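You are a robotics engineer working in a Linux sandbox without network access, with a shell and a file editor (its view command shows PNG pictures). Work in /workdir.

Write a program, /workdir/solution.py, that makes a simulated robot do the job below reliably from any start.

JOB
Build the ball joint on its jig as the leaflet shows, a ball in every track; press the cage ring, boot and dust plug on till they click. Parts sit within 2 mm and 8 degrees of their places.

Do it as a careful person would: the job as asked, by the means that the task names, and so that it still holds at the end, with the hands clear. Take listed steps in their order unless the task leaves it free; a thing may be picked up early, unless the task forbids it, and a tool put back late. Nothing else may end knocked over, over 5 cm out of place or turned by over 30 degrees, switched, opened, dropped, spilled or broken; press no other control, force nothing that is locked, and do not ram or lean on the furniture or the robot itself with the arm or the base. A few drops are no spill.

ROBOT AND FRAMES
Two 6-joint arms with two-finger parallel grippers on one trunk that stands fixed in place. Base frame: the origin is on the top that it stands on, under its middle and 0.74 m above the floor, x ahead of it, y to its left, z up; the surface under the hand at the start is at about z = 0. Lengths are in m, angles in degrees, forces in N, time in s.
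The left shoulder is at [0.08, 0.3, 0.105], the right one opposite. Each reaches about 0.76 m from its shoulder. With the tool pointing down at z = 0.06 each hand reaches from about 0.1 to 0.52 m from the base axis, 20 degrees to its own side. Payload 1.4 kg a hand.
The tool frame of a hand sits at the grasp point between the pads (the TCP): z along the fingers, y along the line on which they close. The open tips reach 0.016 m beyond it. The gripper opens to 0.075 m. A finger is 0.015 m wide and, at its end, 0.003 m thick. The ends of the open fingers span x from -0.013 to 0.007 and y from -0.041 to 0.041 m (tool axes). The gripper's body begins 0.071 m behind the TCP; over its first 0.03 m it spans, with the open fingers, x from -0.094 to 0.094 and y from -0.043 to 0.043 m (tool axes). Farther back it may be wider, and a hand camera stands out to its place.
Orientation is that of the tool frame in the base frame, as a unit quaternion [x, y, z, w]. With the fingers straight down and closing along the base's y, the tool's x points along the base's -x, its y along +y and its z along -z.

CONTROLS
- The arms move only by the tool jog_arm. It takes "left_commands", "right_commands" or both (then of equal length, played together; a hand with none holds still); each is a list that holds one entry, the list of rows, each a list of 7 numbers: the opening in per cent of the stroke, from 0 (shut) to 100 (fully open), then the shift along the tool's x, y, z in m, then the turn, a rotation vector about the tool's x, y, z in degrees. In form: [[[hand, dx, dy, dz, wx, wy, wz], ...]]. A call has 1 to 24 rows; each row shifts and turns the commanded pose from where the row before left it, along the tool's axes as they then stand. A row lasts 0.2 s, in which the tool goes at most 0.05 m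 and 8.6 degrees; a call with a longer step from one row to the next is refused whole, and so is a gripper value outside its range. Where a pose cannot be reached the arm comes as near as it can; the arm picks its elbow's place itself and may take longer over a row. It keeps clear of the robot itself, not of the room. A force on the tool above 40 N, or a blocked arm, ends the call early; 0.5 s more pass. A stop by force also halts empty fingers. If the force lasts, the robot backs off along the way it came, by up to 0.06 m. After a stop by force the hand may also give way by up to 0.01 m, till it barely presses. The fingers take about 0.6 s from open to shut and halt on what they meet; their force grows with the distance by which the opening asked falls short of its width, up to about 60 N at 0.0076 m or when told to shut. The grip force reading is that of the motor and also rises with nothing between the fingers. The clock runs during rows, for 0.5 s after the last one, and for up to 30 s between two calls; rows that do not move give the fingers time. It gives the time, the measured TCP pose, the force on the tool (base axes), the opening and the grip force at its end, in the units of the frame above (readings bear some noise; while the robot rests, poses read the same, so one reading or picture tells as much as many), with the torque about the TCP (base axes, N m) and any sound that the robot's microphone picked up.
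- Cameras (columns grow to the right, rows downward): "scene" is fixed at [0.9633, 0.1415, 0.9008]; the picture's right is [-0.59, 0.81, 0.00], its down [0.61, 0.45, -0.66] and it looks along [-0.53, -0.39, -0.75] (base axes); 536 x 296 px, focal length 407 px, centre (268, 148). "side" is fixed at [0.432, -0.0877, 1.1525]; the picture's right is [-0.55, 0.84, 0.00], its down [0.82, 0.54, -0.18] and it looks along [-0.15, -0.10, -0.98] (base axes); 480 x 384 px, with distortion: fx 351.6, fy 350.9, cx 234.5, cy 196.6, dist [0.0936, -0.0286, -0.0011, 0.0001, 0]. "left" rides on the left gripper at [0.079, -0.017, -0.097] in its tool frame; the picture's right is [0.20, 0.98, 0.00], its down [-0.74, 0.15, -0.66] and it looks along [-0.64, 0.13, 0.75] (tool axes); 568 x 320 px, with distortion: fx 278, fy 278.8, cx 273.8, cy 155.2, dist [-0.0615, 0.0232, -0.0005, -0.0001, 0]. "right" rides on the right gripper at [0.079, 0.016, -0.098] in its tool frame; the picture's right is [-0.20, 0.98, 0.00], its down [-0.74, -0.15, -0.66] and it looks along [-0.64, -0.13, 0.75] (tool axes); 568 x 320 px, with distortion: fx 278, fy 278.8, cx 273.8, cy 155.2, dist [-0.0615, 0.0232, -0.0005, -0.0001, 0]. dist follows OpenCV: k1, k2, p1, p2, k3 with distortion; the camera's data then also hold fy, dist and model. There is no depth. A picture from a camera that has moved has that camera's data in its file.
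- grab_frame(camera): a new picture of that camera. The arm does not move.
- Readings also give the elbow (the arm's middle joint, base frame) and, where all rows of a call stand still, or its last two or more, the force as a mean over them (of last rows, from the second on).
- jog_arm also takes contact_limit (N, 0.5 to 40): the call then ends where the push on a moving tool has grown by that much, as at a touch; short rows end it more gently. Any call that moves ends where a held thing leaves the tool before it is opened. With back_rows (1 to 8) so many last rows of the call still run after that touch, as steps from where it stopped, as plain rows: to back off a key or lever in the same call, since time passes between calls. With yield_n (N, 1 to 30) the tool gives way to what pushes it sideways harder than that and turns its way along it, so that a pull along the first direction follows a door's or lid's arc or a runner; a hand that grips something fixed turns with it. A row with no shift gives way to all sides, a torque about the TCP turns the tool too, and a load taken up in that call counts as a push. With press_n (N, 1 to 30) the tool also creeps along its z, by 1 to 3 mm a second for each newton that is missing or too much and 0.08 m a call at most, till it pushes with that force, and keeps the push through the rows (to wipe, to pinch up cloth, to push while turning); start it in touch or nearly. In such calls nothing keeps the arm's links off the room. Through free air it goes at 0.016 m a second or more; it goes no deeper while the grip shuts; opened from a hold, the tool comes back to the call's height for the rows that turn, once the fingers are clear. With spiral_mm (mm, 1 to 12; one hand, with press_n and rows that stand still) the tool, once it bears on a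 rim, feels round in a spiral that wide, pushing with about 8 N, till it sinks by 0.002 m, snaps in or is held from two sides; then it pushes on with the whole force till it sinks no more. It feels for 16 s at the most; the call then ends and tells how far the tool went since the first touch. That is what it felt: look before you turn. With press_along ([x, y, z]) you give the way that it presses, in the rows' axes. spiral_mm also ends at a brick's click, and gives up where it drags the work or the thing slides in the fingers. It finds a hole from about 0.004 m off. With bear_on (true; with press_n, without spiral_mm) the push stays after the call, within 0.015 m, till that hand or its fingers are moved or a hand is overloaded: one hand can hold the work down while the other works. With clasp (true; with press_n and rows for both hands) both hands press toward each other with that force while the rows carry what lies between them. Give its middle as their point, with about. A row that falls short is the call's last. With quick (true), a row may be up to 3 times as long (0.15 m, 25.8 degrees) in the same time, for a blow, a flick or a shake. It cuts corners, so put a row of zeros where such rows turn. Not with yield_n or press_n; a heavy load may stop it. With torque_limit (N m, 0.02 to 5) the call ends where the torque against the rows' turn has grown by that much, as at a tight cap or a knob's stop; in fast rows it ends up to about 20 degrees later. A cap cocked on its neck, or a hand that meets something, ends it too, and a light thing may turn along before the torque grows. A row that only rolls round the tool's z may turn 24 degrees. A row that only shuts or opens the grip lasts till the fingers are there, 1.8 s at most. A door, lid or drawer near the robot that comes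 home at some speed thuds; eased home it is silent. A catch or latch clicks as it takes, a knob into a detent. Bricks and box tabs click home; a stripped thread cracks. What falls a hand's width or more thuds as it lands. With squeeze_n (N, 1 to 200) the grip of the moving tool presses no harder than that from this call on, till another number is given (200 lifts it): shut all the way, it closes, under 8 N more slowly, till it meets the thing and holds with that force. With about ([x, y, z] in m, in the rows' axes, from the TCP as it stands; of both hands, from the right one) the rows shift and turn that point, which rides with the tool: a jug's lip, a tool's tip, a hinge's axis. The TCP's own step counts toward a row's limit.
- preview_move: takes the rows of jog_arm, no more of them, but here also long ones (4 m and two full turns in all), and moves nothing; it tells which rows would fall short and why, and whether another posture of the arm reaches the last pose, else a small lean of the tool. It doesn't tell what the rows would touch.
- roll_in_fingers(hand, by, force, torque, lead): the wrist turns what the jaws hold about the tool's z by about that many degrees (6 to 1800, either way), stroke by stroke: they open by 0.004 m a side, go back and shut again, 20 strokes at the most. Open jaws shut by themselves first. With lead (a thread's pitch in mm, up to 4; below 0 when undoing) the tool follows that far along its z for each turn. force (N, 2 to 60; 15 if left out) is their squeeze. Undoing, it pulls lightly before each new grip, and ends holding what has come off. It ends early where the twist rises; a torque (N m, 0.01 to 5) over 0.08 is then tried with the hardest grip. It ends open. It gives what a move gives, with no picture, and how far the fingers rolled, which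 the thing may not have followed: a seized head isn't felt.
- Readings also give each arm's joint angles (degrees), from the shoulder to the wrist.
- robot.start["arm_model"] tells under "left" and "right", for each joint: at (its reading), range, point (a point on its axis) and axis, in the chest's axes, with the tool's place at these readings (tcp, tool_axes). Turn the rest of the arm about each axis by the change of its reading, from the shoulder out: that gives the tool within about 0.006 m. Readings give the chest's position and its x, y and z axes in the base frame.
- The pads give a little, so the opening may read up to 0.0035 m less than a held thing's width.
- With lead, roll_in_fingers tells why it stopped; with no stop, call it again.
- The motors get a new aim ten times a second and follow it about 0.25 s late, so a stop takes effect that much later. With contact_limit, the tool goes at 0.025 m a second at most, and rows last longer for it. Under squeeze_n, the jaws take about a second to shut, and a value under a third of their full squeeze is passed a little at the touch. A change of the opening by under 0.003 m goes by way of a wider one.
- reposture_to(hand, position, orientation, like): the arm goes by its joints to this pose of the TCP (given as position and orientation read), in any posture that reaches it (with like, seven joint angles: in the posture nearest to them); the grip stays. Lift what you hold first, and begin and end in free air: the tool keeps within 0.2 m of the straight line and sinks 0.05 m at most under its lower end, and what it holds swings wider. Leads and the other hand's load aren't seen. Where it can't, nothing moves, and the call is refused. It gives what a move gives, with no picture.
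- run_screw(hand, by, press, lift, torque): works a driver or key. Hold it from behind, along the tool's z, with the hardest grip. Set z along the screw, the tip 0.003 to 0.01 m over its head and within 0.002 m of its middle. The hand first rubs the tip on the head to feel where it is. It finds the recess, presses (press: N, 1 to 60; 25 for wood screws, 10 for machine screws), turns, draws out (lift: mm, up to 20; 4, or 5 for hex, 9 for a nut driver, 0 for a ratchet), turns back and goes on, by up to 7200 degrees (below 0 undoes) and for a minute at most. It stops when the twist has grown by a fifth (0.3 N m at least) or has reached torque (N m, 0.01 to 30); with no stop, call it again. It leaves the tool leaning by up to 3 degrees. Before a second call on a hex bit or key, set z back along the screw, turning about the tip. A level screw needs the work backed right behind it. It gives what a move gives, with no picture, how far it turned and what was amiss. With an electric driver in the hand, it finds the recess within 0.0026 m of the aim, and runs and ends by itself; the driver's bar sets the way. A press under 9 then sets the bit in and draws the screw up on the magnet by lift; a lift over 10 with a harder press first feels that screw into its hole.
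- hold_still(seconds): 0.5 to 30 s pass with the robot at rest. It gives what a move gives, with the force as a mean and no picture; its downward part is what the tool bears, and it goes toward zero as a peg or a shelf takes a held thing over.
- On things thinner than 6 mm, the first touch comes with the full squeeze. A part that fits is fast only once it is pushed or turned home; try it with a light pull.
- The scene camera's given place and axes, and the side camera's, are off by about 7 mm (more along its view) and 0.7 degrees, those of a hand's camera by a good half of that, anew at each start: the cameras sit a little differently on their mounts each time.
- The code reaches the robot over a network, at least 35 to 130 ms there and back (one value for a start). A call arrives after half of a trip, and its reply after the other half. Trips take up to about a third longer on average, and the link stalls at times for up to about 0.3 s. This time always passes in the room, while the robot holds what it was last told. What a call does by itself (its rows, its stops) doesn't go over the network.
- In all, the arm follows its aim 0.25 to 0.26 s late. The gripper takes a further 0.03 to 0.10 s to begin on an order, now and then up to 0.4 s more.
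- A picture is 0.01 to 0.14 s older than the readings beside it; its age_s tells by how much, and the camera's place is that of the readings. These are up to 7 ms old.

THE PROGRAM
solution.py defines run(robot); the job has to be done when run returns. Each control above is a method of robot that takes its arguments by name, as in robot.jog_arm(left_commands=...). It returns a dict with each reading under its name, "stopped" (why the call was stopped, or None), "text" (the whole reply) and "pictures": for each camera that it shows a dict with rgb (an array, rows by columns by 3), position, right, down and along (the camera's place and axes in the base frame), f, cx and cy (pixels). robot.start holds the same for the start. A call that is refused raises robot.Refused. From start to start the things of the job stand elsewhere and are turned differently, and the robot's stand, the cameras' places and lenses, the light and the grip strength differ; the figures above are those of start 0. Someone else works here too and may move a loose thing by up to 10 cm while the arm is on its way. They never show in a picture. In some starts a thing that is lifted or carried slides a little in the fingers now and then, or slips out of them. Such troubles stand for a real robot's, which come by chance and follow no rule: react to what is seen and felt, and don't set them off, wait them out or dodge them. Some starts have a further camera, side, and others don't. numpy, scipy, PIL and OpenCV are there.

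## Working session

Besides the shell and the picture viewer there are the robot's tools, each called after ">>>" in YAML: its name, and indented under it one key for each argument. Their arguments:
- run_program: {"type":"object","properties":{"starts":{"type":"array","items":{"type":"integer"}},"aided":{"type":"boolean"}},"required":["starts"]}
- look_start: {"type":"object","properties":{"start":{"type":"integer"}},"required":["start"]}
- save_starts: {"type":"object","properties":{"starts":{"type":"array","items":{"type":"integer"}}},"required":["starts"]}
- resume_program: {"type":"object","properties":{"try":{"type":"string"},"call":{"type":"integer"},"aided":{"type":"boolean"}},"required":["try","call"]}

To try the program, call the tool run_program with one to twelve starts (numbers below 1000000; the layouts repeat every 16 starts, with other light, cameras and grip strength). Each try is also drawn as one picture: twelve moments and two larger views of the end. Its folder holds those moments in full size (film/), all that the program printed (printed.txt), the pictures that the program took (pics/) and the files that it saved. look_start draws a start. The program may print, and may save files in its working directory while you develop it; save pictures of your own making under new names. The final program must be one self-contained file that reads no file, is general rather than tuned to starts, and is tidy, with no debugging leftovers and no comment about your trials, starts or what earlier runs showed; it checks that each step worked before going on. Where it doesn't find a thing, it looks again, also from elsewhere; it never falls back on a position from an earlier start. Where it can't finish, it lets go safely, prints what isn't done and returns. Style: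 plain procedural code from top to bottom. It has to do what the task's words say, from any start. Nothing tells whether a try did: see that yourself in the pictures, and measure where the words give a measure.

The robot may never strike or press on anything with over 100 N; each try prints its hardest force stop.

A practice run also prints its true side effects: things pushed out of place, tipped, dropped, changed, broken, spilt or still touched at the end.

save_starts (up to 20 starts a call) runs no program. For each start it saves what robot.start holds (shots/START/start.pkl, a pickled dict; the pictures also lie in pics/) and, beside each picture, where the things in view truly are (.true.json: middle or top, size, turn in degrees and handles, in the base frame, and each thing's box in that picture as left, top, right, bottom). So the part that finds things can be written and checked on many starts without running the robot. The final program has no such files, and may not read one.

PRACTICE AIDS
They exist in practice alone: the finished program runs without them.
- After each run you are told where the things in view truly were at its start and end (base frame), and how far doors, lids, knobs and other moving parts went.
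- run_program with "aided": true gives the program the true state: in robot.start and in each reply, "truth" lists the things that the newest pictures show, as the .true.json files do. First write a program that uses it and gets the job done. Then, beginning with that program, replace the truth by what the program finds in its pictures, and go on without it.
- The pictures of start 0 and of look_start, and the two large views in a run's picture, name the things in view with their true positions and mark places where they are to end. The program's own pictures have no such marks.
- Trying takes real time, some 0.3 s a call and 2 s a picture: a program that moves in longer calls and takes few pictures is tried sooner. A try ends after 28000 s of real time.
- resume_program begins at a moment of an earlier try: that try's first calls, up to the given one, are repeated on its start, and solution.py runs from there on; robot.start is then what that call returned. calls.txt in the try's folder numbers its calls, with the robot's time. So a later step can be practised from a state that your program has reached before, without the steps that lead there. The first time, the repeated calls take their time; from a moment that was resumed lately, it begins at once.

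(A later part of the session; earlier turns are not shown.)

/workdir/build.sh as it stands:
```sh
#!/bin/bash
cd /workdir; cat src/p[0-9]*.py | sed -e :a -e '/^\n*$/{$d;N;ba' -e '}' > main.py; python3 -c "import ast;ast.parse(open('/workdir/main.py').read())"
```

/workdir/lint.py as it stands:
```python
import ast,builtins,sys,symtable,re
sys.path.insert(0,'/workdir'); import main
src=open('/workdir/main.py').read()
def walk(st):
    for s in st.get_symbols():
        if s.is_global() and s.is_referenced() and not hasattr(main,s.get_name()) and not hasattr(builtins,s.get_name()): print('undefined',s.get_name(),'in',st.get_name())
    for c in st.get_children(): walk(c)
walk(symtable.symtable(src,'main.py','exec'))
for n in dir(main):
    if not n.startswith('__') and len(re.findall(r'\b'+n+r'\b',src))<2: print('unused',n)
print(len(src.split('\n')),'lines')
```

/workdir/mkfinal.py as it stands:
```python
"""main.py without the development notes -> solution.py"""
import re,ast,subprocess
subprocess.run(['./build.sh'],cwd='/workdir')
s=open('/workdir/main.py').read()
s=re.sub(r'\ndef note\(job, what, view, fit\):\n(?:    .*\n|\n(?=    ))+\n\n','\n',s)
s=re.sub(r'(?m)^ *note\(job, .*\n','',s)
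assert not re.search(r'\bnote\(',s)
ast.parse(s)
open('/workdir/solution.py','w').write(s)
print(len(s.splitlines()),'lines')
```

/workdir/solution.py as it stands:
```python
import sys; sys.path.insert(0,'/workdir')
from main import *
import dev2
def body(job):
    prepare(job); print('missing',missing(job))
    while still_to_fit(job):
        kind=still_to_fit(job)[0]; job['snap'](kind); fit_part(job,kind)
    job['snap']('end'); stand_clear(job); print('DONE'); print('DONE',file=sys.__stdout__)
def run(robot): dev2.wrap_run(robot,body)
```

```bash
cd /workdir && python3 mkfinal.py && python3 lint.py; sed -n 1,420p solution.py
```

```text
2474 lines
undefined x in top
undefined y in top
undefined rim in top
2499 lines
"""Build the ball joint on its jig: outer race, ball cage, inner race, six balls, cage ring, boot, dust plug.

The hand cameras find each part by fitting its known edges to a picture. The jig serves as the
target against which the arms' readings are corrected. Lengths are in m, angles in radians unless
a name says otherwise, and poses are 4 x 4 matrices.
"""
import re
from contextlib import suppress
from itertools import islice

import cv2
import numpy as np
from scipy import ndimage
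from scipy.spatial.transform import Rotation

MM = 0.001
DEG = np.pi / 180
SIXTH = np.pi / 3
SIDE = {"left": 1.0, "right": -1.0}
OTHER = {"left": "right", "right": "left"}


class Trouble(Exception):
    """The job cannot go on; the message says why."""


class Mishap(Trouble):
    """A step did not work out, but may if it is tried again."""


class OutOfReach(Mishap):
    """The robot would not go all the way, to keep clear of itself."""


# ---------------------------------------------------------------- poses

def turn(axis, angle):
    """Pose, or stack of poses, turned about the x, y or z axis."""
    angle = np.asarray(angle, float)
    i, j = {"x": (1, 2), "y": (2, 0), "z": (0, 1)}[axis]
    pose = np.tile(np.eye(4), angle.shape + (1, 1))
    pose[..., i, i] = pose[..., j, j] = np.cos(angle)
    pose[..., j, i] = np.sin(angle)
    pose[..., i, j] = -np.sin(angle)
    return pose


def shift(x=0.0, y=0.0, z=0.0):
    pose = np.eye(4)
    pose[:3, 3] = x, y, z
    return pose


def step_to_pose(step):
    """Pose from a shift and a rotation vector."""
    pose = shift(*step[:3])
    pose[:3, :3] = Rotation.from_rotvec(step[3:]).as_matrix()
    return pose


def pose_to_step(pose):
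    return np.r_[pose[:3, 3], Rotation.from_matrix(pose[:3, :3]).as_rotvec()]


def inverse(pose):
    return np.linalg.inv(pose)


def apply(pose, points):
    return np.asarray(points) @ pose[:3, :3].T + pose[:3, 3]


def unit(vectors):
    return vectors / np.linalg.norm(vectors, axis=-1, keepdims=True)


def wrap(angle, period=2 * np.pi):
    return (angle + period / 2) % period - period / 2


def yaw_of(pose):
    return np.arctan2(pose[1, 0], pose[0, 0])


def tilt_of(pose):
    return np.arccos(np.clip(pose[2, 2], -1, 1))


def upright(pose, z=None):
    """The same place and heading without any tilt."""
    return shift(pose[0, 3], pose[1, 3], pose[2, 3] if z is None else z) @ turn("z", yaw_of(pose))


def pointing(heading, pitch=0.0):
    """Tool orientation: fingers down, camera facing the heading, the tips lifted forward by the pitch."""
    return turn("z", heading) @ turn("y", np.pi - pitch)


def spread(shift_mm, turn_deg):
    """Covariance of a pose from its standard deviations along and about the three axes."""
    return np.diag(np.r_[np.broadcast_to(shift_mm, 3) * MM, np.broadcast_to(turn_deg, 3) * DEG] ** 2)


# ---------------------------------------------------------------- the arms' geometry

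UPPER_ARM, FOREARM, WRIST, TOOL = 0.264, (0.245, 0.06), 0.074, (0.044, 0.1662)
JOINT_RANGE = np.array([[-148, 173], [-88, 118], [2, 175], [-88, 88], [2, 178], [-118, 118]]) * DEG
STROKE = 0.075
TIP = 0.016


def shoulder(hand):
    return np.array([0.06, 0.3 * SIDE[hand], 0.105])


def link_poses(hand, joints):
    """Poses of upper arm, forearm, wrist and tool for one set of joint angles or a stack of them."""
    side, q = SIDE[hand], np.moveaxis(np.asarray(joints), -1, 0)
    upper = shift(*shoulder(hand)) @ turn("z", -side * q[0]) @ shift(0.02) @ turn("y", q[1])
    fore = upper @ shift(z=UPPER_ARM) @ turn("y", q[2] - np.pi / 2)
    wrist = fore @ shift(FOREARM[0], 0, FOREARM[1]) @ turn("y", q[3] - np.pi / 2) @ shift(z=-WRIST)
    tool = wrist @ turn("x", side * (q[4] - np.pi / 2)) @ turn("z", side * q[5]) @ turn("y", np.pi)
    return upper, fore, wrist, tool @ shift(TOOL[0], 0, TOOL[1])


def tool_pose(hand, joints):
    return link_poses(hand, joints)[3]


def joints_for(hand, pose):
    """Joint angles for a tool pose or a stack of them; NaN where it is too far away."""
    side = SIDE[hand]
    wrist = (pose @ shift(-TOOL[0], 0, -TOOL[1]))[..., :3, 3] - shoulder(hand)
    heading = np.arctan2(wrist[..., 1], wrist[..., 0])
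    local = turn("z", -heading) @ pose @ turn("y", np.pi)
    lean = np.arctan2(local[..., 0, 2], local[..., 2, 2])
    out = np.hypot(wrist[..., 0], wrist[..., 1]) - 0.02 + WRIST * np.sin(lean)
    up = wrist[..., 2] + WRIST * np.cos(lean)
    fore = np.hypot(*FOREARM)
    cos = (out ** 2 + up ** 2 - UPPER_ARM ** 2 - fore ** 2) / (2 * UPPER_ARM * fore)
    bend = np.arccos(np.where(abs(cos) <= 1, cos, np.nan))
    lift = np.arctan2(out, up) - np.arctan2(fore * np.sin(bend), UPPER_ARM + fore * cos)
    elbow = bend + np.arctan2(FOREARM[1], FOREARM[0])
    sway = np.pi / 2 - side * np.arcsin(np.clip(local[..., 1, 2], -1, 1))
    roll = side * np.arctan2(local[..., 1, 0], local[..., 1, 1])
    return np.stack([-side * heading, lift, elbow, np.pi + lean - lift - elbow, sway, roll], -1)


def joint_room(joints):
    """Angle left to the nearest joint end, a nearly straight elbow counting as one; below 0 if out of reach."""
    room = np.minimum(joints - JOINT_RANGE[:, 0], JOINT_RANGE[:, 1] - joints).min(-1)
    return np.nan_to_num(np.minimum(room, (joints[..., 2] - 18 * DEG) / 3), nan=-1.0)


def beads(start, end, count):
    """Spheres (x, y, z, radius in mm) in a row."""
    return np.linspace(start, end, count) * MM


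def link_spheres(hand, opening):
    """Spheres that enclose upper arm, forearm, wrist and tool, each in its own frame."""
    tool = [beads((-44, 0, -170, 38), (-44, 0, -110, 38), 3), beads((20, 0, -135, 14), (60, 0, -112, 14), 3),
            beads((86, -17 * SIDE[hand], -106, 20), (86, -17 * SIDE[hand], -106, 20), 1)]
    for side in (-1, 1):
        y = side * opening / MM / 2
        tool += [beads((-78, side * 28, -86, 20), (-10, side * 28, -86, 20), 3),
                 beads((3, y + side * 1.3, 13, 3), (2, y + side * 3.7, -10, 4), 4),
                 beads((-4.5, y + side * 1.3, 13, 3), (-22, y + side * 3.7, -10, 4), 4),
                 beads((-1, y + side * 7, -24, 8), (-6, y + side * 13, -54, 14), 3),
                 beads((-30, y + side * 7, -24, 8), (-78, y + side * 10, -70, 16), 4)]
    return [beads((0, 0, 60, 40), (0, 0, 264, 42), 6),
            np.vstack([beads((10, 0, 25, 42), (50, 0, 60, 42), 2), beads((95, 0, 60, 36), (245, 0, 60, 40), 5)]),
            beads((45, 0, 45, 34), (65, 0, 0, 38), 2), np.vstack(tool)]


def arm_spheres(hand, joints, opening, load=None):
    """Middles (postures, spheres, 3) and radii of the spheres of an arm and its load, and each one's link."""
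    local = link_spheres(hand, opening)
    if load is not None:
        local[3] = np.vstack([local[3], load])
    poses = link_poses(hand, np.atleast_2d(joints))
    middles = [(pose[:, :3, :3] @ part[:, :3].T + pose[:, :3, 3:]).transpose(0, 2, 1) for pose, part in zip(poses, local)]
    return np.concatenate(middles, 1), np.vstack(local)[:, 3], np.repeat(range(4), [len(part) for part in local])


# ---------------------------------------------------------------- the shapes of jig and parts (mm)
#
# Each shape stands on z = 0. Lobes, bolt holes, cage fingers and hexagon corners lie on its x axis,
# ball tracks 30 degrees from it; the jig's label is on its -x side. A shape has
#   edges   rows of a point and the edge's direction there
#   walls   cones (r0, z0, r1, z1) whose outline depends on the view
#   solid   tells which points lie inside it
#   hull    upright cylinders (x, y, radius, top) that enclose it
#   period  the turn after which it looks the same, 0 if it is round

def circle(radius, z, x=0.0, y=0.0, start=0.0, end=2 * np.pi):
    count = max(4, int(radius * (end - start) / 2.5), int((end - start) * 1.3))
    a = start + (np.arange(count) + 0.5) * (end - start) / count
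    return np.c_[x + radius * np.cos(a), y + radius * np.sin(a), np.full(count, z), -np.sin(a), np.cos(a), 0 * a]


def line(start, end):
    start, span = np.array(start, float), np.subtract(end, start)
    count = max(2, int(np.linalg.norm(span) / 2.5))
    along = (np.arange(count)[:, None] + 0.5) / count
    return np.c_[start + along * span, np.tile(span / np.linalg.norm(span), (count, 1))]


def rectangle(x0, x1, y, z):
    corners = [(x0, -y, z), (x1, -y, z), (x1, y, z), (x0, y, z)]
    return np.vstack([line(corners[i - 1], corners[i]) for i in range(4)])


def sixfold(*edges):
    edges = np.vstack(edges)
    return np.vstack([np.c_[apply(t, edges[:, :3]), apply(t, edges[:, 3:])] for t in turn("z", np.arange(6) * SIXTH)])


def hexagon(corner, z):
    return sixfold(line((corner, 0, z), (corner / 2, corner * np.sin(SIXTH), z)))


def tracked_wall(radius, pitch, track, top, outward):
    """Edges of a cylinder wall into which six ball tracks are cut."""
    land = SIXTH / 2 - np.arccos((radius ** 2 + pitch ** 2 - track ** 2) / (2 * radius * pitch))
    mouth = np.arccos((radius ** 2 - pitch ** 2 - track ** 2) / (2 * track * pitch))
    start, end = (-mouth, mouth) if outward else (mouth, 2 * np.pi - mouth)
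    x, y = radius * np.cos(land), radius * np.sin(land)
    edges = [line((x, side * y, 0), (x, side * y, top)) for side in (-1, 1)]
    for z in (0, top):
        edges += [circle(radius, z, 0, 0, -land, land),
                  circle(track, z, pitch * np.cos(SIXTH / 2), pitch / 2, SIXTH / 2 + start, SIXTH / 2 + end)]
    return sixfold(*edges)


def folded(x, y):
    """Radius of points, and their x and y once turned and mirrored into the first 30 degrees."""
    radius, angle = np.hypot(x, y), abs(wrap(np.arctan2(y, x), SIXTH))
    return radius, radius * np.cos(angle), radius * np.sin(angle)


def off_track(u, v, pitch):
    return np.hypot(u - pitch * np.cos(SIXTH / 2), v - pitch / 2)


def revolved(profile, bore=-1.0):
    """Solid of revolution from its outside (radius, height), bottom to top."""
    radii, heights = np.array(profile, float).T

    def solid(x, y, z):
        radius = np.hypot(x, y)
        return (radius > bore + 0.3) & (radius < np.interp(z, heights, radii, left=0, right=0) - 0.3)
    return solid


def jig_solid(x, y, z):
    radius, u, v = folded(x, y)
    post = (u + v * np.tan(SIXTH / 2) < np.interp(z, [42.5, 48.5], [8.9, 5.2])) & (z < 48.2)
    discs = radius < np.interp(z, [18.9, 19.0, 22.7, 24.5], [40.5, 27.9, 27.9, 26.2], right=0)
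    return post | discs | (abs(x) < 54.9) & (abs(y) < 61) & (z < 9.2)


def outer_solid(x, y, z):
    radius, u, v = folded(x, y)
    return (z > 0) & (z < 25.5) & (radius > 28.95) & (radius < 39.2) & (off_track(u, v, 27.25) > 8.0)


def inner_solid(x, y, z):
    radius, u, v = folded(x, y)
    return (z > 0) & ((radius < 14.85) & (z < 31.9) | (z < 18.9) & (radius < 22.35) & (off_track(u, v, 29.0) > 9.2))


def cage_solid(x, y, z):
    radius, _, v = folded(x, y)
    width = np.interp(radius, [23.7, 27.85], [3.7, 5.8]) * np.interp(z, [14.3, 18.3], [1, 0.2], right=0)
    return (z > 0) & (radius > 23.9) & (radius < 27.65) & ((z < 2.5) | (v < width))


def cage_finger():
    edges = [circle(27.85, 2.7, 0, 0, 0.215, SIXTH - 0.215), circle(23.7, 2.7, 0, 0, 0.164, SIXTH - 0.164)]
    for side in (-1, 1):
        for x, y, tip in ((27.2, 5.95, 27.75), (23.4, 3.85, 24.6)):
            edges += [line((x, side * y, 2.7), (x, side * y, 14.3)), line((x, side * y, 14.3), (tip, side, 18.5))]
    return np.vstack(edges)


def shape(edges, walls, solid, hull, period=0.0):
    hull = np.array(hull, float) * MM
    return {"edges": np.vstack(edges), "walls": walls, "solid": solid, "hull": hull, "period": period,
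            "radius": (np.hypot(hull[:, 0], hull[:, 1]) + hull[:, 2]).max(), "height": hull[:, 3].max()}


SCREWS = [(x, y) for x in (-44.9, 44.9) for y in (-50.9, 50.9)]
BOOT_RIMS = [(42.65, 0), (41.4, 8), (32.3, 16.9), (32.3, 23.65), (28.3, 34.7), (23.85, 44.6), (15.55, 67.9)]
BOOT_FOLDS = [(31, 8.1), (31, 16.8), (24.5, 29), (20, 39), (15.4, 49)]
SHAPES = {
    "jig": shape([rectangle(-55.15, 55.15, 61.3, 9.4), rectangle(-55.15, 55.15, 61.3, 0), circle(40.8, 19.2), circle(40.8, 9.9),
                  circle(28.2, 19.2), hexagon(5.55, 48.5), hexagon(9.2, 24.7),
                  sixfold(line((9.2, 0, 24.7), (9.2, 0, 42.5)), line((9.2, 0, 42.5), (5.55, 0, 48.5)))]
                 + [circle(4.35, 11.7, x, y) for x, y in SCREWS], [], jig_solid,
                 [(0, 0, 60, 10), (0, 0, 41, 25), (0, 0, 9.2, 48.5)] + [(x, y, 9, 12.5) for x, y in SCREWS], np.pi),
    "outer race": shape([circle(39.75, 25.2), circle(39.75, 0.6), tracked_wall(28.75, 27.25, 7.8, 26.1, True),
                         sixfold(circle(2.1, 26.1, 34.0))], [(39.75, 0, 39.75, 26)], outer_solid, [(0, 0, 40, 26)], SIXTH),
    "ball cage": shape([circle(27.85, 0), circle(23.7, 0), sixfold(cage_finger())], [], cage_solid, [(0, 0, 28, 18.5)], SIXTH),
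    "inner race": shape([circle(15.2, 32.1), circle(15.1, 19.1), hexagon(9.5, 33.1), hexagon(9.5, 0), tracked_wall(22.6, 29.0, 9.0, 19.4, False)],
                        [(15.1, 19.6, 15.1, 32)], inner_solid, [(0, 0, 22.5, 19.6), (0, 0, 15.2, 34)], SIXTH),
    "ball": shape([np.zeros((0, 6))], [], lambda x, y, z: x ** 2 + y ** 2 + (z - 7.5) ** 2 < 7.3 ** 2, [(0, 0, 7.5, 15)]),
    "cage ring": shape([circle(27.85, 0), circle(27.9, 10.1), circle(23.75, 10), circle(23.85, 0)], [(27.8, 1, 27.8, 10)],
                       revolved([(27.85, 0.1), (27.85, 9.8)], 23.85), [(0, 0, 28, 12)]),
    "boot": shape([circle(*rim) for rim in BOOT_RIMS] + [circle(11.25, 68.1)], [(15.8, 50, 15.8, 66)],
                  revolved(sorted(BOOT_RIMS + BOOT_FOLDS, key=lambda corner: corner[1])),
                  [(0, 0, 44, 8), (0, 0, 32.5, 25), (0, 0, 28.2, 36), (0, 0, 23.7, 46), (0, 0, 15.6, 69.5)]),
    "dust plug": shape([circle(14.4, 9.8), circle(14.8, 13.2), circle(7.7, 14.3), circle(7.75, 28.4)], [(7.65, 14, 7.65, 28)],
                       revolved([(10, 0), (10, 9.8), (14.4, 9.9), (14.8, 12.9), (7.7, 13), (7.7, 28.2)]),
                       [(0, 0, 15, 13), (0, 0, 7.5, 29)]),
}


def outline(kind, eye):
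    """Edges (m) of a shape as they appear from an eye given in the shape's frame."""
    eye = eye / MM
    edges = [SHAPES[kind]["edges"]]
    facing = np.arctan2(eye[1], eye[0])
    for r0, z0, r1, z1 in SHAPES[kind]["walls"]:
        ratio = (r0 + (r1 - r0) * (eye[2] - z0) / (z1 - z0)) / np.hypot(eye[0], eye[1])
        for a in facing + np.array([-1, 1]) * np.arccos(np.clip(ratio, -1, 1)):
            edges.append(line((r0 * np.cos(a), r0 * np.sin(a), z0), (r1 * np.cos(a), r1 * np.sin(a), z1)))
    if kind == "ball":
        rim = circle(15, 0) * [0.5, 0.5, 1, 1, 1, 1]
        toward = turn("z", facing) @ turn("y", np.arctan2(np.hypot(eye[0], eye[1]), eye[2] - 7.5))
        edges.append(np.c_[apply(toward, rim[:, :3]) + [0, 0, 7.5], apply(toward, rim[:, 3:])])
    return np.vstack(edges) * [MM, MM, MM, 1, 1, 1]


def finger_edges(hand, opening):
    """Outline (m) of the two open fingers as the hand's camera sees it, in the tool frame."""
    edges = []
    for side in (-1, 1):
        def at(x, out, z):
            return x, side * (opening / MM / 2 + out), z
        edges += [line(at(5.93, 2.62, 15.82), at(5.93, 7.43, -10.83)), line(at(5.93, 7.43, -10.83), at(5.93, 19.64, -40)),
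                  line(at(5.93, 0, 15.82), at(5.93, 2.62, 15.82)), line(at(5.93, 0, 15.82), at(-7.28, 0, 15.82)),
                  line(at(-7.28, -0.08, 15.82), at(-49, 2.03, -33))]
    return np.vstack(edges) * [MM, MM, MM, 1, 1, 1]


# ---------------------------------------------------------------- fitting shapes to pictures
#
# A view holds a picture, its lens and the camera's pose; a hand camera's view also holds the tool's
# pose and opening. A thing is a dict with a kind and a pose in the base frame.

def make_view(picture, camera=None):
    if camera is None:
        camera = shift(*picture["position"])
        camera[:3, :3] = Rotation.from_matrix(np.array([picture["right"], picture["down"], picture["along"]]).T).as_matrix()
    rgb = np.ascontiguousarray(picture["rgb"][..., :3])
    tones = np.sqrt(cv2.GaussianBlur(rgb.astype(np.float32), (0, 0), 0.6) + 8) * 16
    gx, gy = cv2.Sobel(tones, -1, 1, 0) / 8, cv2.Sobel(tones, -1, 0, 1) / 8
    energy = (gx * gx + gy * gy).sum(2)
    grain = np.dstack([(gx * gx - gy * gy).sum(2), 2 * (gx * gy).sum(2)]) / (energy + 16)[..., None]
    lens = np.array([[picture["f"], 0, picture["cx"]], [0, picture.get("fy", picture["f"]), picture["cy"]], [0, 0, 1]], float)
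    return {"rgb": rgb, "tones": tones, "energy": energy, "grain": grain, "camera": camera, "lens": lens,
            "distortion": np.array(picture.get("dist", np.zeros(5)), float), "fingers": np.zeros(rgb.shape[:2], bool)}


def project(view, points):
    """Pixels of points in the base frame; far outside the picture for those behind or beside the camera."""
    local = (np.asarray(points) - view["camera"][:3, 3]) @ view["camera"][:3, :3]
    depth = np.maximum(local[..., 2], 1e-3)
    x, y = np.clip(local[..., 0] / depth, -3, 3), np.clip(local[..., 1] / depth, -3, 3)
    k1, k2, p1, p2, k3 = view["distortion"]
    r2 = np.minimum(x * x + y * y, 1.8)
    gain = 1 + r2 * (k1 + r2 * (k2 + r2 * k3))
    u = x * gain + 2 * p1 * x * y + p2 * (r2 + 2 * x * x)
    v = y * gain + p1 * (r2 + 2 * y * y) + 2 * p2 * x * y
    return np.stack([u, v], -1) * view["lens"][[0, 1], [0, 1]] + view["lens"][:2, 2]


def rays(view, pixels):
    flat = cv2.undistortPoints(np.asarray(pixels, float).reshape(-1, 1, 2), view["lens"], view["distortion"])[:, 0]
    return unit(np.c_[flat, np.ones(len(flat))] @ view["camera"][:3, :3].T)


def on_level(view, pixels, z):
    """Where the pixels' rays meet the height z."""
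    along, eye = rays(view, pixels), view["camera"][:3, 3]
    return eye + along * ((z - eye[2]) / np.minimum(along[:, 2], -1e-3))[:, None]


def sample(image, pixels, smooth=cv2.INTER_LINEAR):
    """Values of an image at pixels given as a table or a grid; 0 outside."""
    grid = np.asarray(pixels, np.float32)
    if grid.ndim == 2:
        return sample(image, grid[:, None], smooth)[:, 0] if len(grid) else np.zeros((0,) + image.shape[2:])
    return cv2.remap(image, grid[..., 0], grid[..., 1], smooth)


def in_picture(view, pixels, border=3):
    return ((pixels >= border) & (pixels <= np.array(view["rgb"].shape[1::-1]) - 1 - border)).all(-1)


def behind_fingers(points, eye, opening, grow=1.2):
    """Which points, given like the eye in the tool frame, the gripper hides."""
    eye, span = eye / MM, (points - eye) / MM
    first = np.clip((14 - eye[0]) / np.minimum(span[:, 0], -1e-6), 0, 1)
    last = np.clip((16 + grow - eye[2]) / np.maximum(span[:, 2], 1e-6), first, 1)
    along = first[:, None] + (last - first)[:, None] * np.linspace(0, 1, 40)
    x, y, z = (eye[i] + along * span[:, i:i + 1] for i in range(3))
    out = abs(y) - opening / MM / 2
    finger = (out > -grow) & (out < np.interp(z, [-53, -10.8, 15.8], [25.5, 7.4, 2.6]) + grow) & (z < 15.9 + grow)
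    finger &= (x < 6 + grow) & (x > -7.3 - 0.86 * (15.8 - z) - 1.5 * grow)
    return (finger | (z < -56) & (x < 14.1) & (abs(y) < 78)).any(1)


def finger_mask(view):
    height, width = view["rgb"].shape[:2]
    pixels = np.dstack(np.meshgrid(np.arange(1, width + 2, 3.0), np.arange(1, height + 2, 3.0)))
    to_tool, eye = inverse(view["tool"]), view["camera"][:3, 3]
    covered = behind_fingers(apply(to_tool, eye + rays(view, pixels)), apply(to_tool, eye), view["opening"])
    return np.kron(covered.reshape(pixels.shape[:2]), np.ones((3, 3), bool))[:height, :width]
```

```bash
cd /workdir && sed -n 420,900p solution.py
```

```text
    return np.kron(covered.reshape(pixels.shape[:2]), np.ones((3, 3), bool))[:height, :width]


def behind_thing(points, eye, thing):
    """Which points a thing hides from the eye."""
    form, to_thing = SHAPES[thing["kind"]], inverse(thing["pose"])
    start = apply(to_thing, points)
    along = unit(apply(to_thing, eye) - start)
    to_middle = [0, 0, form["height"] / 2] - start
    nearest = (to_middle * along).sum(1)
    chord = form["radius"] ** 2 + form["height"] ** 2 / 4 - (to_middle ** 2).sum(1) + nearest ** 2
    half = np.sqrt(np.maximum(chord, 0))
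    near = (chord > 0) & (nearest + half > 0)
    first = np.maximum(nearest - half, 1.5 * MM)[near, None]
    steps = first + ((nearest + half)[near, None] - first) * np.linspace(0, 1, 44) ** 1.4
    x, y, z = ((start[near, i:i + 1] + steps * along[near, i:i + 1]) / MM for i in range(3))
    hidden = np.zeros(len(points), bool)
    hidden[near] = form["solid"](x, y, z).any(1)
    return hidden


def in_sight(view, points, things):
    """Which points lie in the picture and are hidden neither by the gripper nor by the things."""
    eye = view["camera"][:3, 3]
    seen = in_picture(view, project(view, points))
    if "tool" in view:
        to_tool = inverse(view["tool"])
        seen[seen] = ~behind_fingers(apply(to_tool, points[seen]), apply(to_tool, eye), view["opening"])
    for thing in things:
        seen[seen] = ~behind_thing(points[seen], eye, thing)
    return seen


def seen_edges(view, thing, others=(), fixed=()):
    """Visible edges of a thing and of those fixed to it, in the thing's frame."""
    eye, to_thing, found = view["camera"][:3, 3], inverse(thing["pose"]), []
    for member in [thing, *fixed]:
        edges = outline(member["kind"], apply(inverse(member["pose"]), eye))
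        edges = edges[in_sight(view, apply(member["pose"], edges[:, :3]), [thing, *fixed, *others])]
        relative = to_thing @ member["pose"]
        found.append(np.c_[apply(relative, edges[:, :3]), edges[:, 3:] @ relative[:3, :3].T])
    return np.vstack(found)


def edge_pixels(view, pose, edges):
    """Pixels of edge points and the edges' normals there."""
    pixels = project(view, apply(pose, edges[:, :3]))
    along = project(view, apply(pose, edges[:, :3] + 1e-4 * edges[:, 3:])) - pixels
    return pixels, along[:, ::-1] * [-1, 1] / (np.linalg.norm(along, axis=1, keepdims=True) + 1e-12)


def doubled(normals):
    return np.c_[normals[:, 0] ** 2 - normals[:, 1] ** 2, 2 * normals[:, 0] * normals[:, 1]].astype(np.float32)


def agreement(view, pose, edges):
    """How well the picture's edges follow the given ones: 1 at best, about 0 by chance."""
    pixels, normals = edge_pixels(view, pose, edges)
    return float((sample(view["grain"], pixels) * doubled(normals)).sum() / (len(edges) + 4))


def agreement_map(view, pose, edges, reach, grain=None):
    """The agreement for every shift in the picture by up to reach pixels."""
    pixels, normals = edge_pixels(view, pose, edges)
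    low = np.floor(pixels.min(0)).astype(int) - 3
    size = np.ceil(pixels.max(0)).astype(int) + 4 - low
    stencil = np.zeros((size[1], size[0], 2), np.float32)
    cells = np.round(pixels).astype(int) - low
    np.add.at(stencil, (cells[:, 1], cells[:, 0]), doubled(normals))
    window = cv2.warpAffine(view["grain"] if grain is None else grain, np.c_[np.eye(2), reach - low].astype(float),
                            tuple(int(v) for v in size + 2 * reach), flags=cv2.INTER_NEAREST)
    return cv2.matchTemplate(window, cv2.GaussianBlur(stencil, (0, 0), 0.9), cv2.TM_CCORR) / (len(edges) + 4)


def edge_offsets(view, pixels, normals, reach):
    """Distance along each normal to the nearest clear edge, and a weight for it."""
    steps = np.arange(-reach - 1, reach + 1.01, 0.5)
    across = pixels[:, None] + steps[None, :, None] * normals[:, None]
    sideways = (normals[:, ::-1] * [1, -1])[:, None]
    profile = sum(sample(view["tones"], across + k * sideways, cv2.INTER_CUBIC) for k in (-1, 0, 1)) / 3
    profile = profile ** 2 / (2 * profile.mean((1, 2), keepdims=True) + 1)
    slope = np.linalg.norm(profile[:, 2:] - profile[:, :-2], axis=2)
    before, here, after, steps = slope[:, :-2], slope[:, 1:-1], slope[:, 2:], steps[2:-2]
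    merit = np.where((here >= before) & (here > after), np.sqrt(here) * np.exp(-(steps / reach) ** 2), 0)
    best = np.arange(len(pixels)), merit.argmax(1)
    fine = 0.25 * (before[best] - after[best]) / np.minimum(before[best] - 2 * here[best] + after[best], -1e-6)
    found = (merit[best] > 0) & in_picture(view, pixels, reach + 2)
    return np.where(found, steps[best[1]] + fine, 0), found * here[best] ** 2 / (here[best] ** 2 + 36)


def pixel_slopes(view, pose, points):
    """Change of the points' pixels with a small step of the pose: (points, 2, 6)."""
    pixels = project(view, apply(pose, points))
    return np.stack([project(view, apply(pose @ step_to_pose(step), points)) - pixels for step in np.eye(6) * 1e-6], -1) * 1e6


def refine(view, pose, edges, guess, covariance, reaches=(3, 2.5, 2, 1.5, 1.5)):
    """Pull the pose onto the picture's edges. Also gives what the picture alone says: information and pull."""
    stiffness = np.linalg.inv(covariance)
    for reach in reaches:
        pixels, normals = edge_pixels(view, pose, edges)
        offsets, weights = edge_offsets(view, pixels, normals, reach)
        slopes = (pixel_slopes(view, pose, edges[:, :3]) * normals[:, :, None]).sum(1)
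        weights = weights / 0.3 ** 2 * min(1.0, 60 / max(weights.sum(), 1))
        away, step = pose_to_step(inverse(guess) @ pose), np.zeros(6)
        for _ in range(5):
            robust = weights / (1 + ((offsets - slopes @ step) / (reach / 3.5)) ** 2)
            information, pull = slopes.T @ (robust[:, None] * slopes), slopes.T @ (robust * offsets)
            step = np.linalg.solve(information + stiffness, pull - stiffness @ away)
        pose = pose @ step_to_pose(step)
    return pose, information, pull - information @ step


def locate(view, thing, covariance, others=(), fixed=(), variants=None):
    """Fit a thing near its pose, which is uncertain by the covariance (in the thing's own frame).

    The search also starts from each variant, a pose relative to the thing's. Gives the best fit with its
    score, or None if too little of the thing is in sight.
    """
    guess, form = thing["pose"], SHAPES[thing["kind"]]
    middle = np.array([[0, 0, form["height"] / 2]])
    grain = view["grain"] * ~view["fingers"][..., None] if thing.get("place") != "hand" else view["grain"]

    def edges_at(pose):
        carried = [dict(member, pose=pose @ inverse(guess) @ member["pose"]) for member in fixed]
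        return seen_edges(view, dict(thing, pose=pose), others, carried)

    starts = []
    for variant in [np.eye(4)] if variants is None else variants:
        pose = guess @ variant
        edges = edges_at(pose)
        if len(edges) < 12:
            continue
        slopes = pixel_slopes(view, guess, middle)[0]
        scatter = slopes @ covariance @ slopes.T + 0.5 * np.eye(2)
        reach = int(np.clip(3 * np.sqrt(np.linalg.eigvalsh(scatter)[1]), 2, 110))
        shifts = np.dstack(np.meshgrid(*[np.arange(-reach, reach + 1.0)] * 2))
        surprise = (shifts @ np.linalg.inv(scatter) * shifts).sum(2)
        merit = agreement_map(view, pose, edges, reach, grain) - 0.006 * surprise
        moved = shifts.reshape(-1, 2)[merit.argmax()]
        target, gain = project(view, apply(guess, middle))[0] + moved, covariance @ slopes.T @ np.linalg.inv(scatter)
        step = gain @ moved
        for _ in range(3):
            step = step + gain @ (target - project(view, apply(guess @ step_to_pose(step), middle))[0])
        starts.append((merit.max(), guess @ step_to_pose(step) @ variant, guess @ variant))
    best = None
    for _, pose, origin in sorted(starts, key=lambda start: -start[0])[:3]:
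        for reaches in ((4, 3, 3), (2.5, 2, 1.5, 1.5)):
            edges = edges_at(pose)
            if len(edges) < 12:
                break
            to_origin = adjoint(inverse(origin) @ guess)
            pose, information, pull = refine(view, pose, edges, origin, to_origin @ covariance @ to_origin.T, reaches)
        else:
            fit = {"pose": pose, "information": information, "pull": pull, "edges": edges, "points": len(edges),
                   "score": agreement(view, pose, edges)}
            if best is None or fit["score"] > best["score"]:
                best = fit
    return best


def adjoint(pose):
    """Matrix that carries a small step from a pose's own frame into its parent's."""
    matrix, (x, y, z) = np.kron(np.eye(2), pose[:3, :3]), pose[:3, 3]
    matrix[:3, 3:] = np.array([[0, -z, y], [z, 0, -x], [-y, x, 0]]) @ pose[:3, :3]
    return matrix


def headings(kind, step=6 * DEG):
    """Variants that try every heading in which a shape looks different."""
    period = SHAPES[kind]["period"]
    return list(turn("z", np.arange(-period / 2, period / 2 - 1e-6, step))) if period else None


# ---------------------------------------------------------------- correcting the arms' readings
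#
# One Kalman filter holds, for each arm, the error of each joint reading (a lasting offset, a passing
# one and the play) and the error of its camera's mount, and besides these the jig's place.

MOUNTS = {"left": (78.56, -16.32, -97.38, -34.35, -27.97, 74.69), "right": (78.65, 16.21, -98.46, -29.52, -36.22, 96.81)}
FIRST_ERROR = {"left": 0, "right": 24}
JIG_PLACE = slice(48, 51)
OFFSET_SPREAD = np.array([1.0, 1.0, 1.2, 2.5, 2.5, 3.5]) * DEG
PASSING_SPREAD = np.array([0.13, 0.15, 0.17, 0.25, 0.35, 0.2]) * DEG
PLAY = np.array([0.04, 0.03, 0.03, 0.08, 0.1, 0.03]) * DEG


def errors_of(hand, group):
    """Where an arm's offsets (0), passing offsets (1), play (2) or mount error (3) lie in the filter's state."""
    return slice(FIRST_ERROR[hand] + 6 * group, FIRST_ERROR[hand] + 6 * group + 6)


def start_filter(job):
    job["state"] = np.r_[np.tile(np.r_[np.zeros(12), PLAY, np.zeros(6)], 2), np.zeros(3)]
    arm = np.r_[OFFSET_SPREAD, PASSING_SPREAD, np.full(6, 0.08 * DEG), np.full(3, 4 * MM), np.full(3, 0.25 * DEG)]
    job["covariance"] = np.diag(np.r_[arm, arm, 15 * MM, 15 * MM, 3 * DEG] ** 2)


def joint_errors(job, hand, state=None, slack=None):
    state = job["state"] if state is None else state
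    slack = job[hand]["slack"] if slack is None else slack
    return state[errors_of(hand, 0)] + state[errors_of(hand, 1)] - state[errors_of(hand, 2)] * slack


def true_joints(job, hand, state=None):
    return job[hand]["joints"] + joint_errors(job, hand, state)


def true_tool(job, hand, state=None):
    return tool_pose(hand, true_joints(job, hand, state))


def mount(job, hand, state=None):
    """The camera's pose in the tool frame."""
    error = (job["state"] if state is None else state)[errors_of(hand, 3)]
    return step_to_pose(np.array(MOUNTS[hand]) * np.r_[[MM] * 3, [DEG] * 3] + np.r_[error[:3], 0, 0, 0]) @ step_to_pose(np.r_[0, 0, 0, error[3:]])


def jig_pose(job, state=None):
    x, y, heading = (job["state"] if state is None else state)[JIG_PLACE]
    return shift(x, y) @ turn("z", heading)


def let_drift(job, hand, travel):
    """The passing offsets are forgotten as the joints travel."""
    kept = np.exp(-(travel + 0.3 * travel.max()) / (25 * DEG))
    scale = np.ones(len(job["state"]))
    scale[errors_of(hand, 1)] = kept
    job["state"] = job["state"] * scale
    job["covariance"] = job["covariance"] * np.outer(scale, scale)
    job["covariance"][errors_of(hand, 1), errors_of(hand, 1)] += np.diag((1 - kept ** 2) * PASSING_SPREAD ** 2)


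def state_slopes(relative, state):
    """Change of a pose, given as a function of the filter's state, with that state."""
    back = inverse(relative(state))
    return np.array([pose_to_step(back @ relative(state + step)) for step in np.eye(len(state)) * 1e-6]).T * 1e6


def seen_by(job, hand, placed):
    """A thing's pose in the camera's frame as a function of the state; placed gives it in the base frame."""
    return lambda state: inverse(true_tool(job, hand, state) @ mount(job, hand, state)) @ placed(state)


def uncertainty(job, relative):
    slopes = state_slopes(relative, job["state"])
    return slopes @ job["covariance"] @ slopes.T


def learn(job, view, fit, relative, floor):
    """Take a fit into the filter; floor is the covariance of what no picture can tell better."""
    measured = inverse(view["camera"]) @ fit["pose"]
    soften = np.linalg.inv(np.eye(6) + fit["information"] @ floor)
    information, pull = soften @ fit["information"], soften @ fit["pull"]
    before, state, stiffness = job["state"], job["state"], np.linalg.inv(job["covariance"])
    for _ in range(3):
        slopes = state_slopes(relative, state)
        miss = pose_to_step(inverse(measured) @ relative(state))
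        total = stiffness + slopes.T @ information @ slopes
        state = state + np.linalg.solve(total, slopes.T @ (pull - information @ miss) - stiffness @ (state - before))
    job["state"], job["covariance"] = state, np.linalg.inv(total)
    place_view(job, view)


def place_view(job, view):
    """Give a hand camera's view, taken in the arm's present posture, its best known pose."""
    view["joints"], view["tool"] = true_joints(job, view["hand"]), true_tool(job, view["hand"])
    view["camera"] = view["tool"] @ mount(job, view["hand"])


def look(job, hand):
    """A new view from a hand's camera."""
    reply = job["robot"].grab_frame(camera=hand)
    job["heard"] += str(reply.get("heard") or "")
    view = make_view(reply["pictures"][hand], np.eye(4))
    view.update(hand=hand, opening=job[hand]["opening"])
    place_view(job, view)
    view["fingers"] = finger_mask(view)
    return view


def learn_mount(job, hand):
    """Find where the camera truly sits from the open fingers in its picture."""
    view = look(job, hand)
    tool, edges, best = view["tool"], finger_edges(hand, view["opening"]), (-1.0, None)
    for depth in np.arange(-12, 13, 3) * MM:
        pose = shift(*(view["camera"][:3, 2] * depth)) @ tool
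        merit = agreement_map(view, pose, edges, 36)
        row, column = np.unravel_index(merit.argmax(), merit.shape)
        aside = view["camera"][:3, :2] @ [column - 36, row - 36] * (0.112 + depth) / view["lens"][0, 0]
        if merit.max() > best[0]:
            best = merit.max(), shift(*aside) @ pose

    def relative(state):
        return inverse(mount(job, hand, state))
    pose, information, pull = refine(view, best[1], edges, tool, uncertainty(job, relative), (5, 4, 3, 2, 1.5, 1.5))
    if agreement(view, pose, edges) < 0.5:
        return False
    learn(job, view, {"pose": pose, "information": information, "pull": pull}, relative, spread(0.15, 0.1))
    return True


# ---------------------------------------------------------------- moving an arm
#
# A joint follows its command like a spring with friction. So each command leads the wanted angle by
# the friction in the direction of travel, by what the wanted push bends the joint, and by a bias that
# is learnt from where the joint came to rest.

FRICTION = np.array([0.3, 0.62, 0.47, 0.6, 0.52, 0.42]) * DEG
STIFFNESS = np.array([80.0, 80.0, 80.0, 10.0, 10.0, 10.0])
WEIGHTS = {"outer race": 4.2, "inner race": 2.0, "boot": 0.8}
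FAST, GENTLE, SLOW = 0.04, 0.02, 0.008


def read_joints(hand, reply):
    pose = tool_pose(hand, np.delete(reply[hand + "_joint angles"], 2) * DEG)
    pose[:3, 3] = reply[hand + "_position"]
    return joints_for(hand, pose)


def start_arms(job):
    for hand in SIDE:
        joints = read_joints(hand, job["robot"].start)
        job[hand] = {"joints": joints, "command": joints, "bias": np.zeros(6), "slack": np.zeros(6), "lead": np.zeros(6),
                     "grip": 100.0, "held": None, "parked": False, "blocks": 0, "barred": np.full((1, 6), 9.0), "trail": []}
    take_readings(job, job["robot"].start)


def take_readings(job, reply):
    job["heard"] += str(reply.get("heard") or "")
    for hand in SIDE:
        arm, joints = job[hand], read_joints(hand, reply)
        travel = joints - arm["joints"]
        let_drift(job, hand, abs(travel))
        arm.update(joints=joints, slack=np.clip(arm["slack"] + travel / (0.15 * DEG), -1, 1), opening=reply[hand + "_opening"])


def jacobian(hand, joints):
    """Motion of the tool (shift and turn in base axes) with each joint."""
    poses = tool_pose(hand, joints + np.vstack([np.zeros(6), np.eye(6) * 1e-6]))
    turns = Rotation.from_matrix(poses[1:, :3, :3] @ poses[0, :3, :3].T).as_rotvec()
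    return np.c_[poses[1:, :3, 3] - poses[0, :3, 3], turns].T * 1e6


def weight(hand, joints, thing):
    """The wrench with which the tool holds a thing up."""
    if thing is None or not thing["borne"]:
        return np.zeros(6)
    force = np.array([0, 0, WEIGHTS.get(thing["kind"], 0.0)])
    return np.r_[force, np.cross(tool_pose(hand, joints)[:3, :3] @ thing["in_tool"][:3, 3], force)]


def filled(corners, step=3 * DEG):
    """Postures at short steps along joint angles from corner to corner."""
    return np.vstack([np.linspace(a, b, int(abs(b - a).max() / step) + 2)[:-1] for a, b in zip(corners, corners[1:])] + [corners[-1]])


def rows_through(job, hand, stops):
    """The robot's rows that lead from the first of these commanded postures through the others."""
    poses = tool_pose(hand, np.array(stops))
    steps = [pose_to_step(inverse(a) @ b) for a, b in zip(poses, poses[1:])]
    return [[float(v) for v in np.r_[job[hand]["grip"], step[:3], step[3:] / DEG]] for step in steps]


def bar(job, hand, joints):
    """Remember a posture that the robot will not take."""
    job[hand]["barred"] = np.vstack([job[hand]["barred"], joints])


def robot_allows(job, hand, corners):
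    """Ask the robot whether it would go this way, for it keeps clear of itself by rules of its own."""
    arm, path = job[hand], filled(corners, DEG)
    stops = path[np.linspace(0, len(path) - 1, 25).astype(int)[1:]]
    rows = rows_through(job, hand, np.vstack([arm["command"], stops - joint_errors(job, hand) + arm["bias"]]))
    try:
        text = job["robot"].preview_move(**{hand + "_commands": [rows]})["text"]
    except job["robot"].Refused:
        return False
    short = re.search(r"fall short: row (\d+)", text)
    if short:
        bar(job, hand, stops[[int(short.group(1)) - 1] + [-1] * ("no clear posture" in text)])
    return not short


def send_commands(job, hand, stretches, pace, rest=0, **options):
    """Lead the arm's command through stretches of joint angles."""
    arm, stops = job[hand], [job[hand]["command"]]
    for stretch in stretches:
        dense = filled(np.vstack([stops[-1], stretch]), 1.5 * DEG)
        poses = tool_pose(hand, dense)
        turned = Rotation.from_matrix(poses[1:, :3, :3] @ poses[:-1, :3, :3].transpose(0, 2, 1)).magnitude()
        turned = np.maximum(turned, abs(np.diff(dense, axis=0)).max(1)) / min(8 * DEG, 5 * pace)
        effort = np.r_[0, np.cumsum(np.maximum(np.linalg.norm(np.diff(poses[:, :3, 3], axis=0), axis=1) / pace, turned))]
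        marks = np.linspace(0, effort[-1], int(effort[-1]) + 2)[1:]
        stops += list(np.array([np.interp(marks, effort, angles) for angles in dense.T]).T)
    stops += [stops[-1]] * rest
    rows = rows_through(job, hand, stops)
    for first in range(0, len(rows), 24):
        reply = job["robot"].jog_arm(**{hand + "_commands": [rows[first:first + 24]]}, **options)
        take_readings(job, reply)
        arm["command"] = stops[min(first + 24, len(rows))]
        if reply["stopped"] or "out of reach" in reply["text"]:
            aim = arm["command"] + joint_errors(job, hand)
            arm.update(command=arm["joints"] + arm["bias"], lead=np.zeros(6))
            if "out of reach" in reply["text"]:
                bar(job, hand, aim)
                raise OutOfReach("the %s arm fell short" % hand)
            if "blocked" in reply["stopped"]:
                bar(job, hand, aim)
                arm["blocks"] += 1
                if arm["blocks"] == 4:
                    raise Trouble("the %s arm keeps running into something" % hand)
            raise Mishap("the %s arm was stopped (%s)" % (hand, reply["stopped"]))


def follow(job, hand, path, pace, push=None):
    """Go along a path of true joint angles; in touch with something, push is the force with which to bear down on it."""
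    arm = job[hand]
    lead, furthest, commands = arm["lead"].copy(), true_joints(job, hand), []
    for joints in path:
        moves = abs(joints - furthest) > 0.06 * DEG
        lead, furthest = np.where(moves, np.sign(joints - furthest), lead), np.where(moves, joints, furthest)
        errors = joint_errors(job, hand, slack=np.where(abs(lead) == 1, lead, arm["slack"]))
        wrench = weight(hand, joints, arm["held"]) - [0, 0, push or 0, 0, 0, 0]
        commands.append(joints - errors + arm["bias"] + FRICTION * lead + jacobian(hand, joints).T @ wrench / STIFFNESS)
        if len(commands) == 1:
            take_up = arm["command"] + 0.8 * FRICTION * (lead - arm["lead"])
    before = arm["joints"]
    send_commands(job, hand, [take_up, commands] if len(path) > 1 else [commands], pace)
    moved = abs(arm["joints"] - before) > 0.08 * DEG
    arm["lead"], arm["slack"] = lead, np.where(moved & (len(path) > 1) & (abs(lead) == 1), lead, arm["slack"])
    if push is None:
        miss = path[-1] - true_joints(job, hand)
        arm["bias"] = arm["bias"] + np.where(moved, 0.35, np.where(miss * lead > 0, 0.7, 0)) * miss


def straight_path(hand, start, end):
    """Joint angles along the straight way between two tool poses."""
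    step = pose_to_step(inverse(start) @ end)
    count = int(max(np.linalg.norm(step[:3]) / (6 * MM), np.linalg.norm(step[3:]) / (4 * DEG))) + 1
    return joints_for(hand, np.array([start @ step_to_pose(step * k / count) for k in range(1, count + 1)]))


def set_grip(job, hand, opening, squeeze=200.0):
    job[hand]["grip"] = float(np.clip(opening / STROKE * 100, 0, 100))
    send_commands(job, hand, [], SLOW, rest=1, squeeze_n=squeeze)


def settle(job, hand, pose, tolerance=0.6 * MM, tries=5):
    """Correct what is left between the tool and a pose near by, in free air."""
    bias, too_high = job[hand]["bias"], []
    for _ in range(tries):
        joints, tool = true_joints(job, hand), true_tool(job, hand)
        miss = pose[:3, 3] - tool[:3, 3]
        too_high.append(-miss[2])
        if len(too_high) > 2 and too_high[-1] > max(4 * MM, 0.75 * too_high[-3]):
            job[hand]["bias"] = bias
            raise Mishap("the %s hand has come down on something" % hand)
        turned = np.linalg.norm(pose_to_step(inverse(tool) @ pose)[3:]) > 0.6 * DEG
        if not turned and np.linalg.norm(miss * [1, 1, 0.5]) < tolerance:
            return
        if turned:
            joints = joints_for(hand, pose)
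        else:
            joints[:3] += np.linalg.solve(jacobian(hand, joints)[:3, :3], miss)
        if joint_room(joints) < 0:
            raise Mishap("a pose is out of the %s arm's reach" % hand)
        follow(job, hand, [joints], SLOW)


# ---------------------------------------------------------------- keeping clear of things
#
# The chart is a grid over the bench, square to the jig, that marks where bare bench has been seen.
# Whatever else lies in front of the jig or beside it counts as low clutter. Whatever lies behind it
# counts as a leaflet, whose face leans back from the last bare place, and then comes the wall.

CELL, CHART_SIZE = 0.004, 401
LEAFLET_LINE, WALL_LINE, LEAFLET_SLOPE = 0.17, 0.47, 1.75
CLUTTER, BOOT_HIGH = 0.04, 0.075
LEVELS = np.array([CLUTTER, BOOT_HIGH, 0.11, 0.15, 0.19, 0.23, 0.275, 2.0])
MARGIN = 0.012
```

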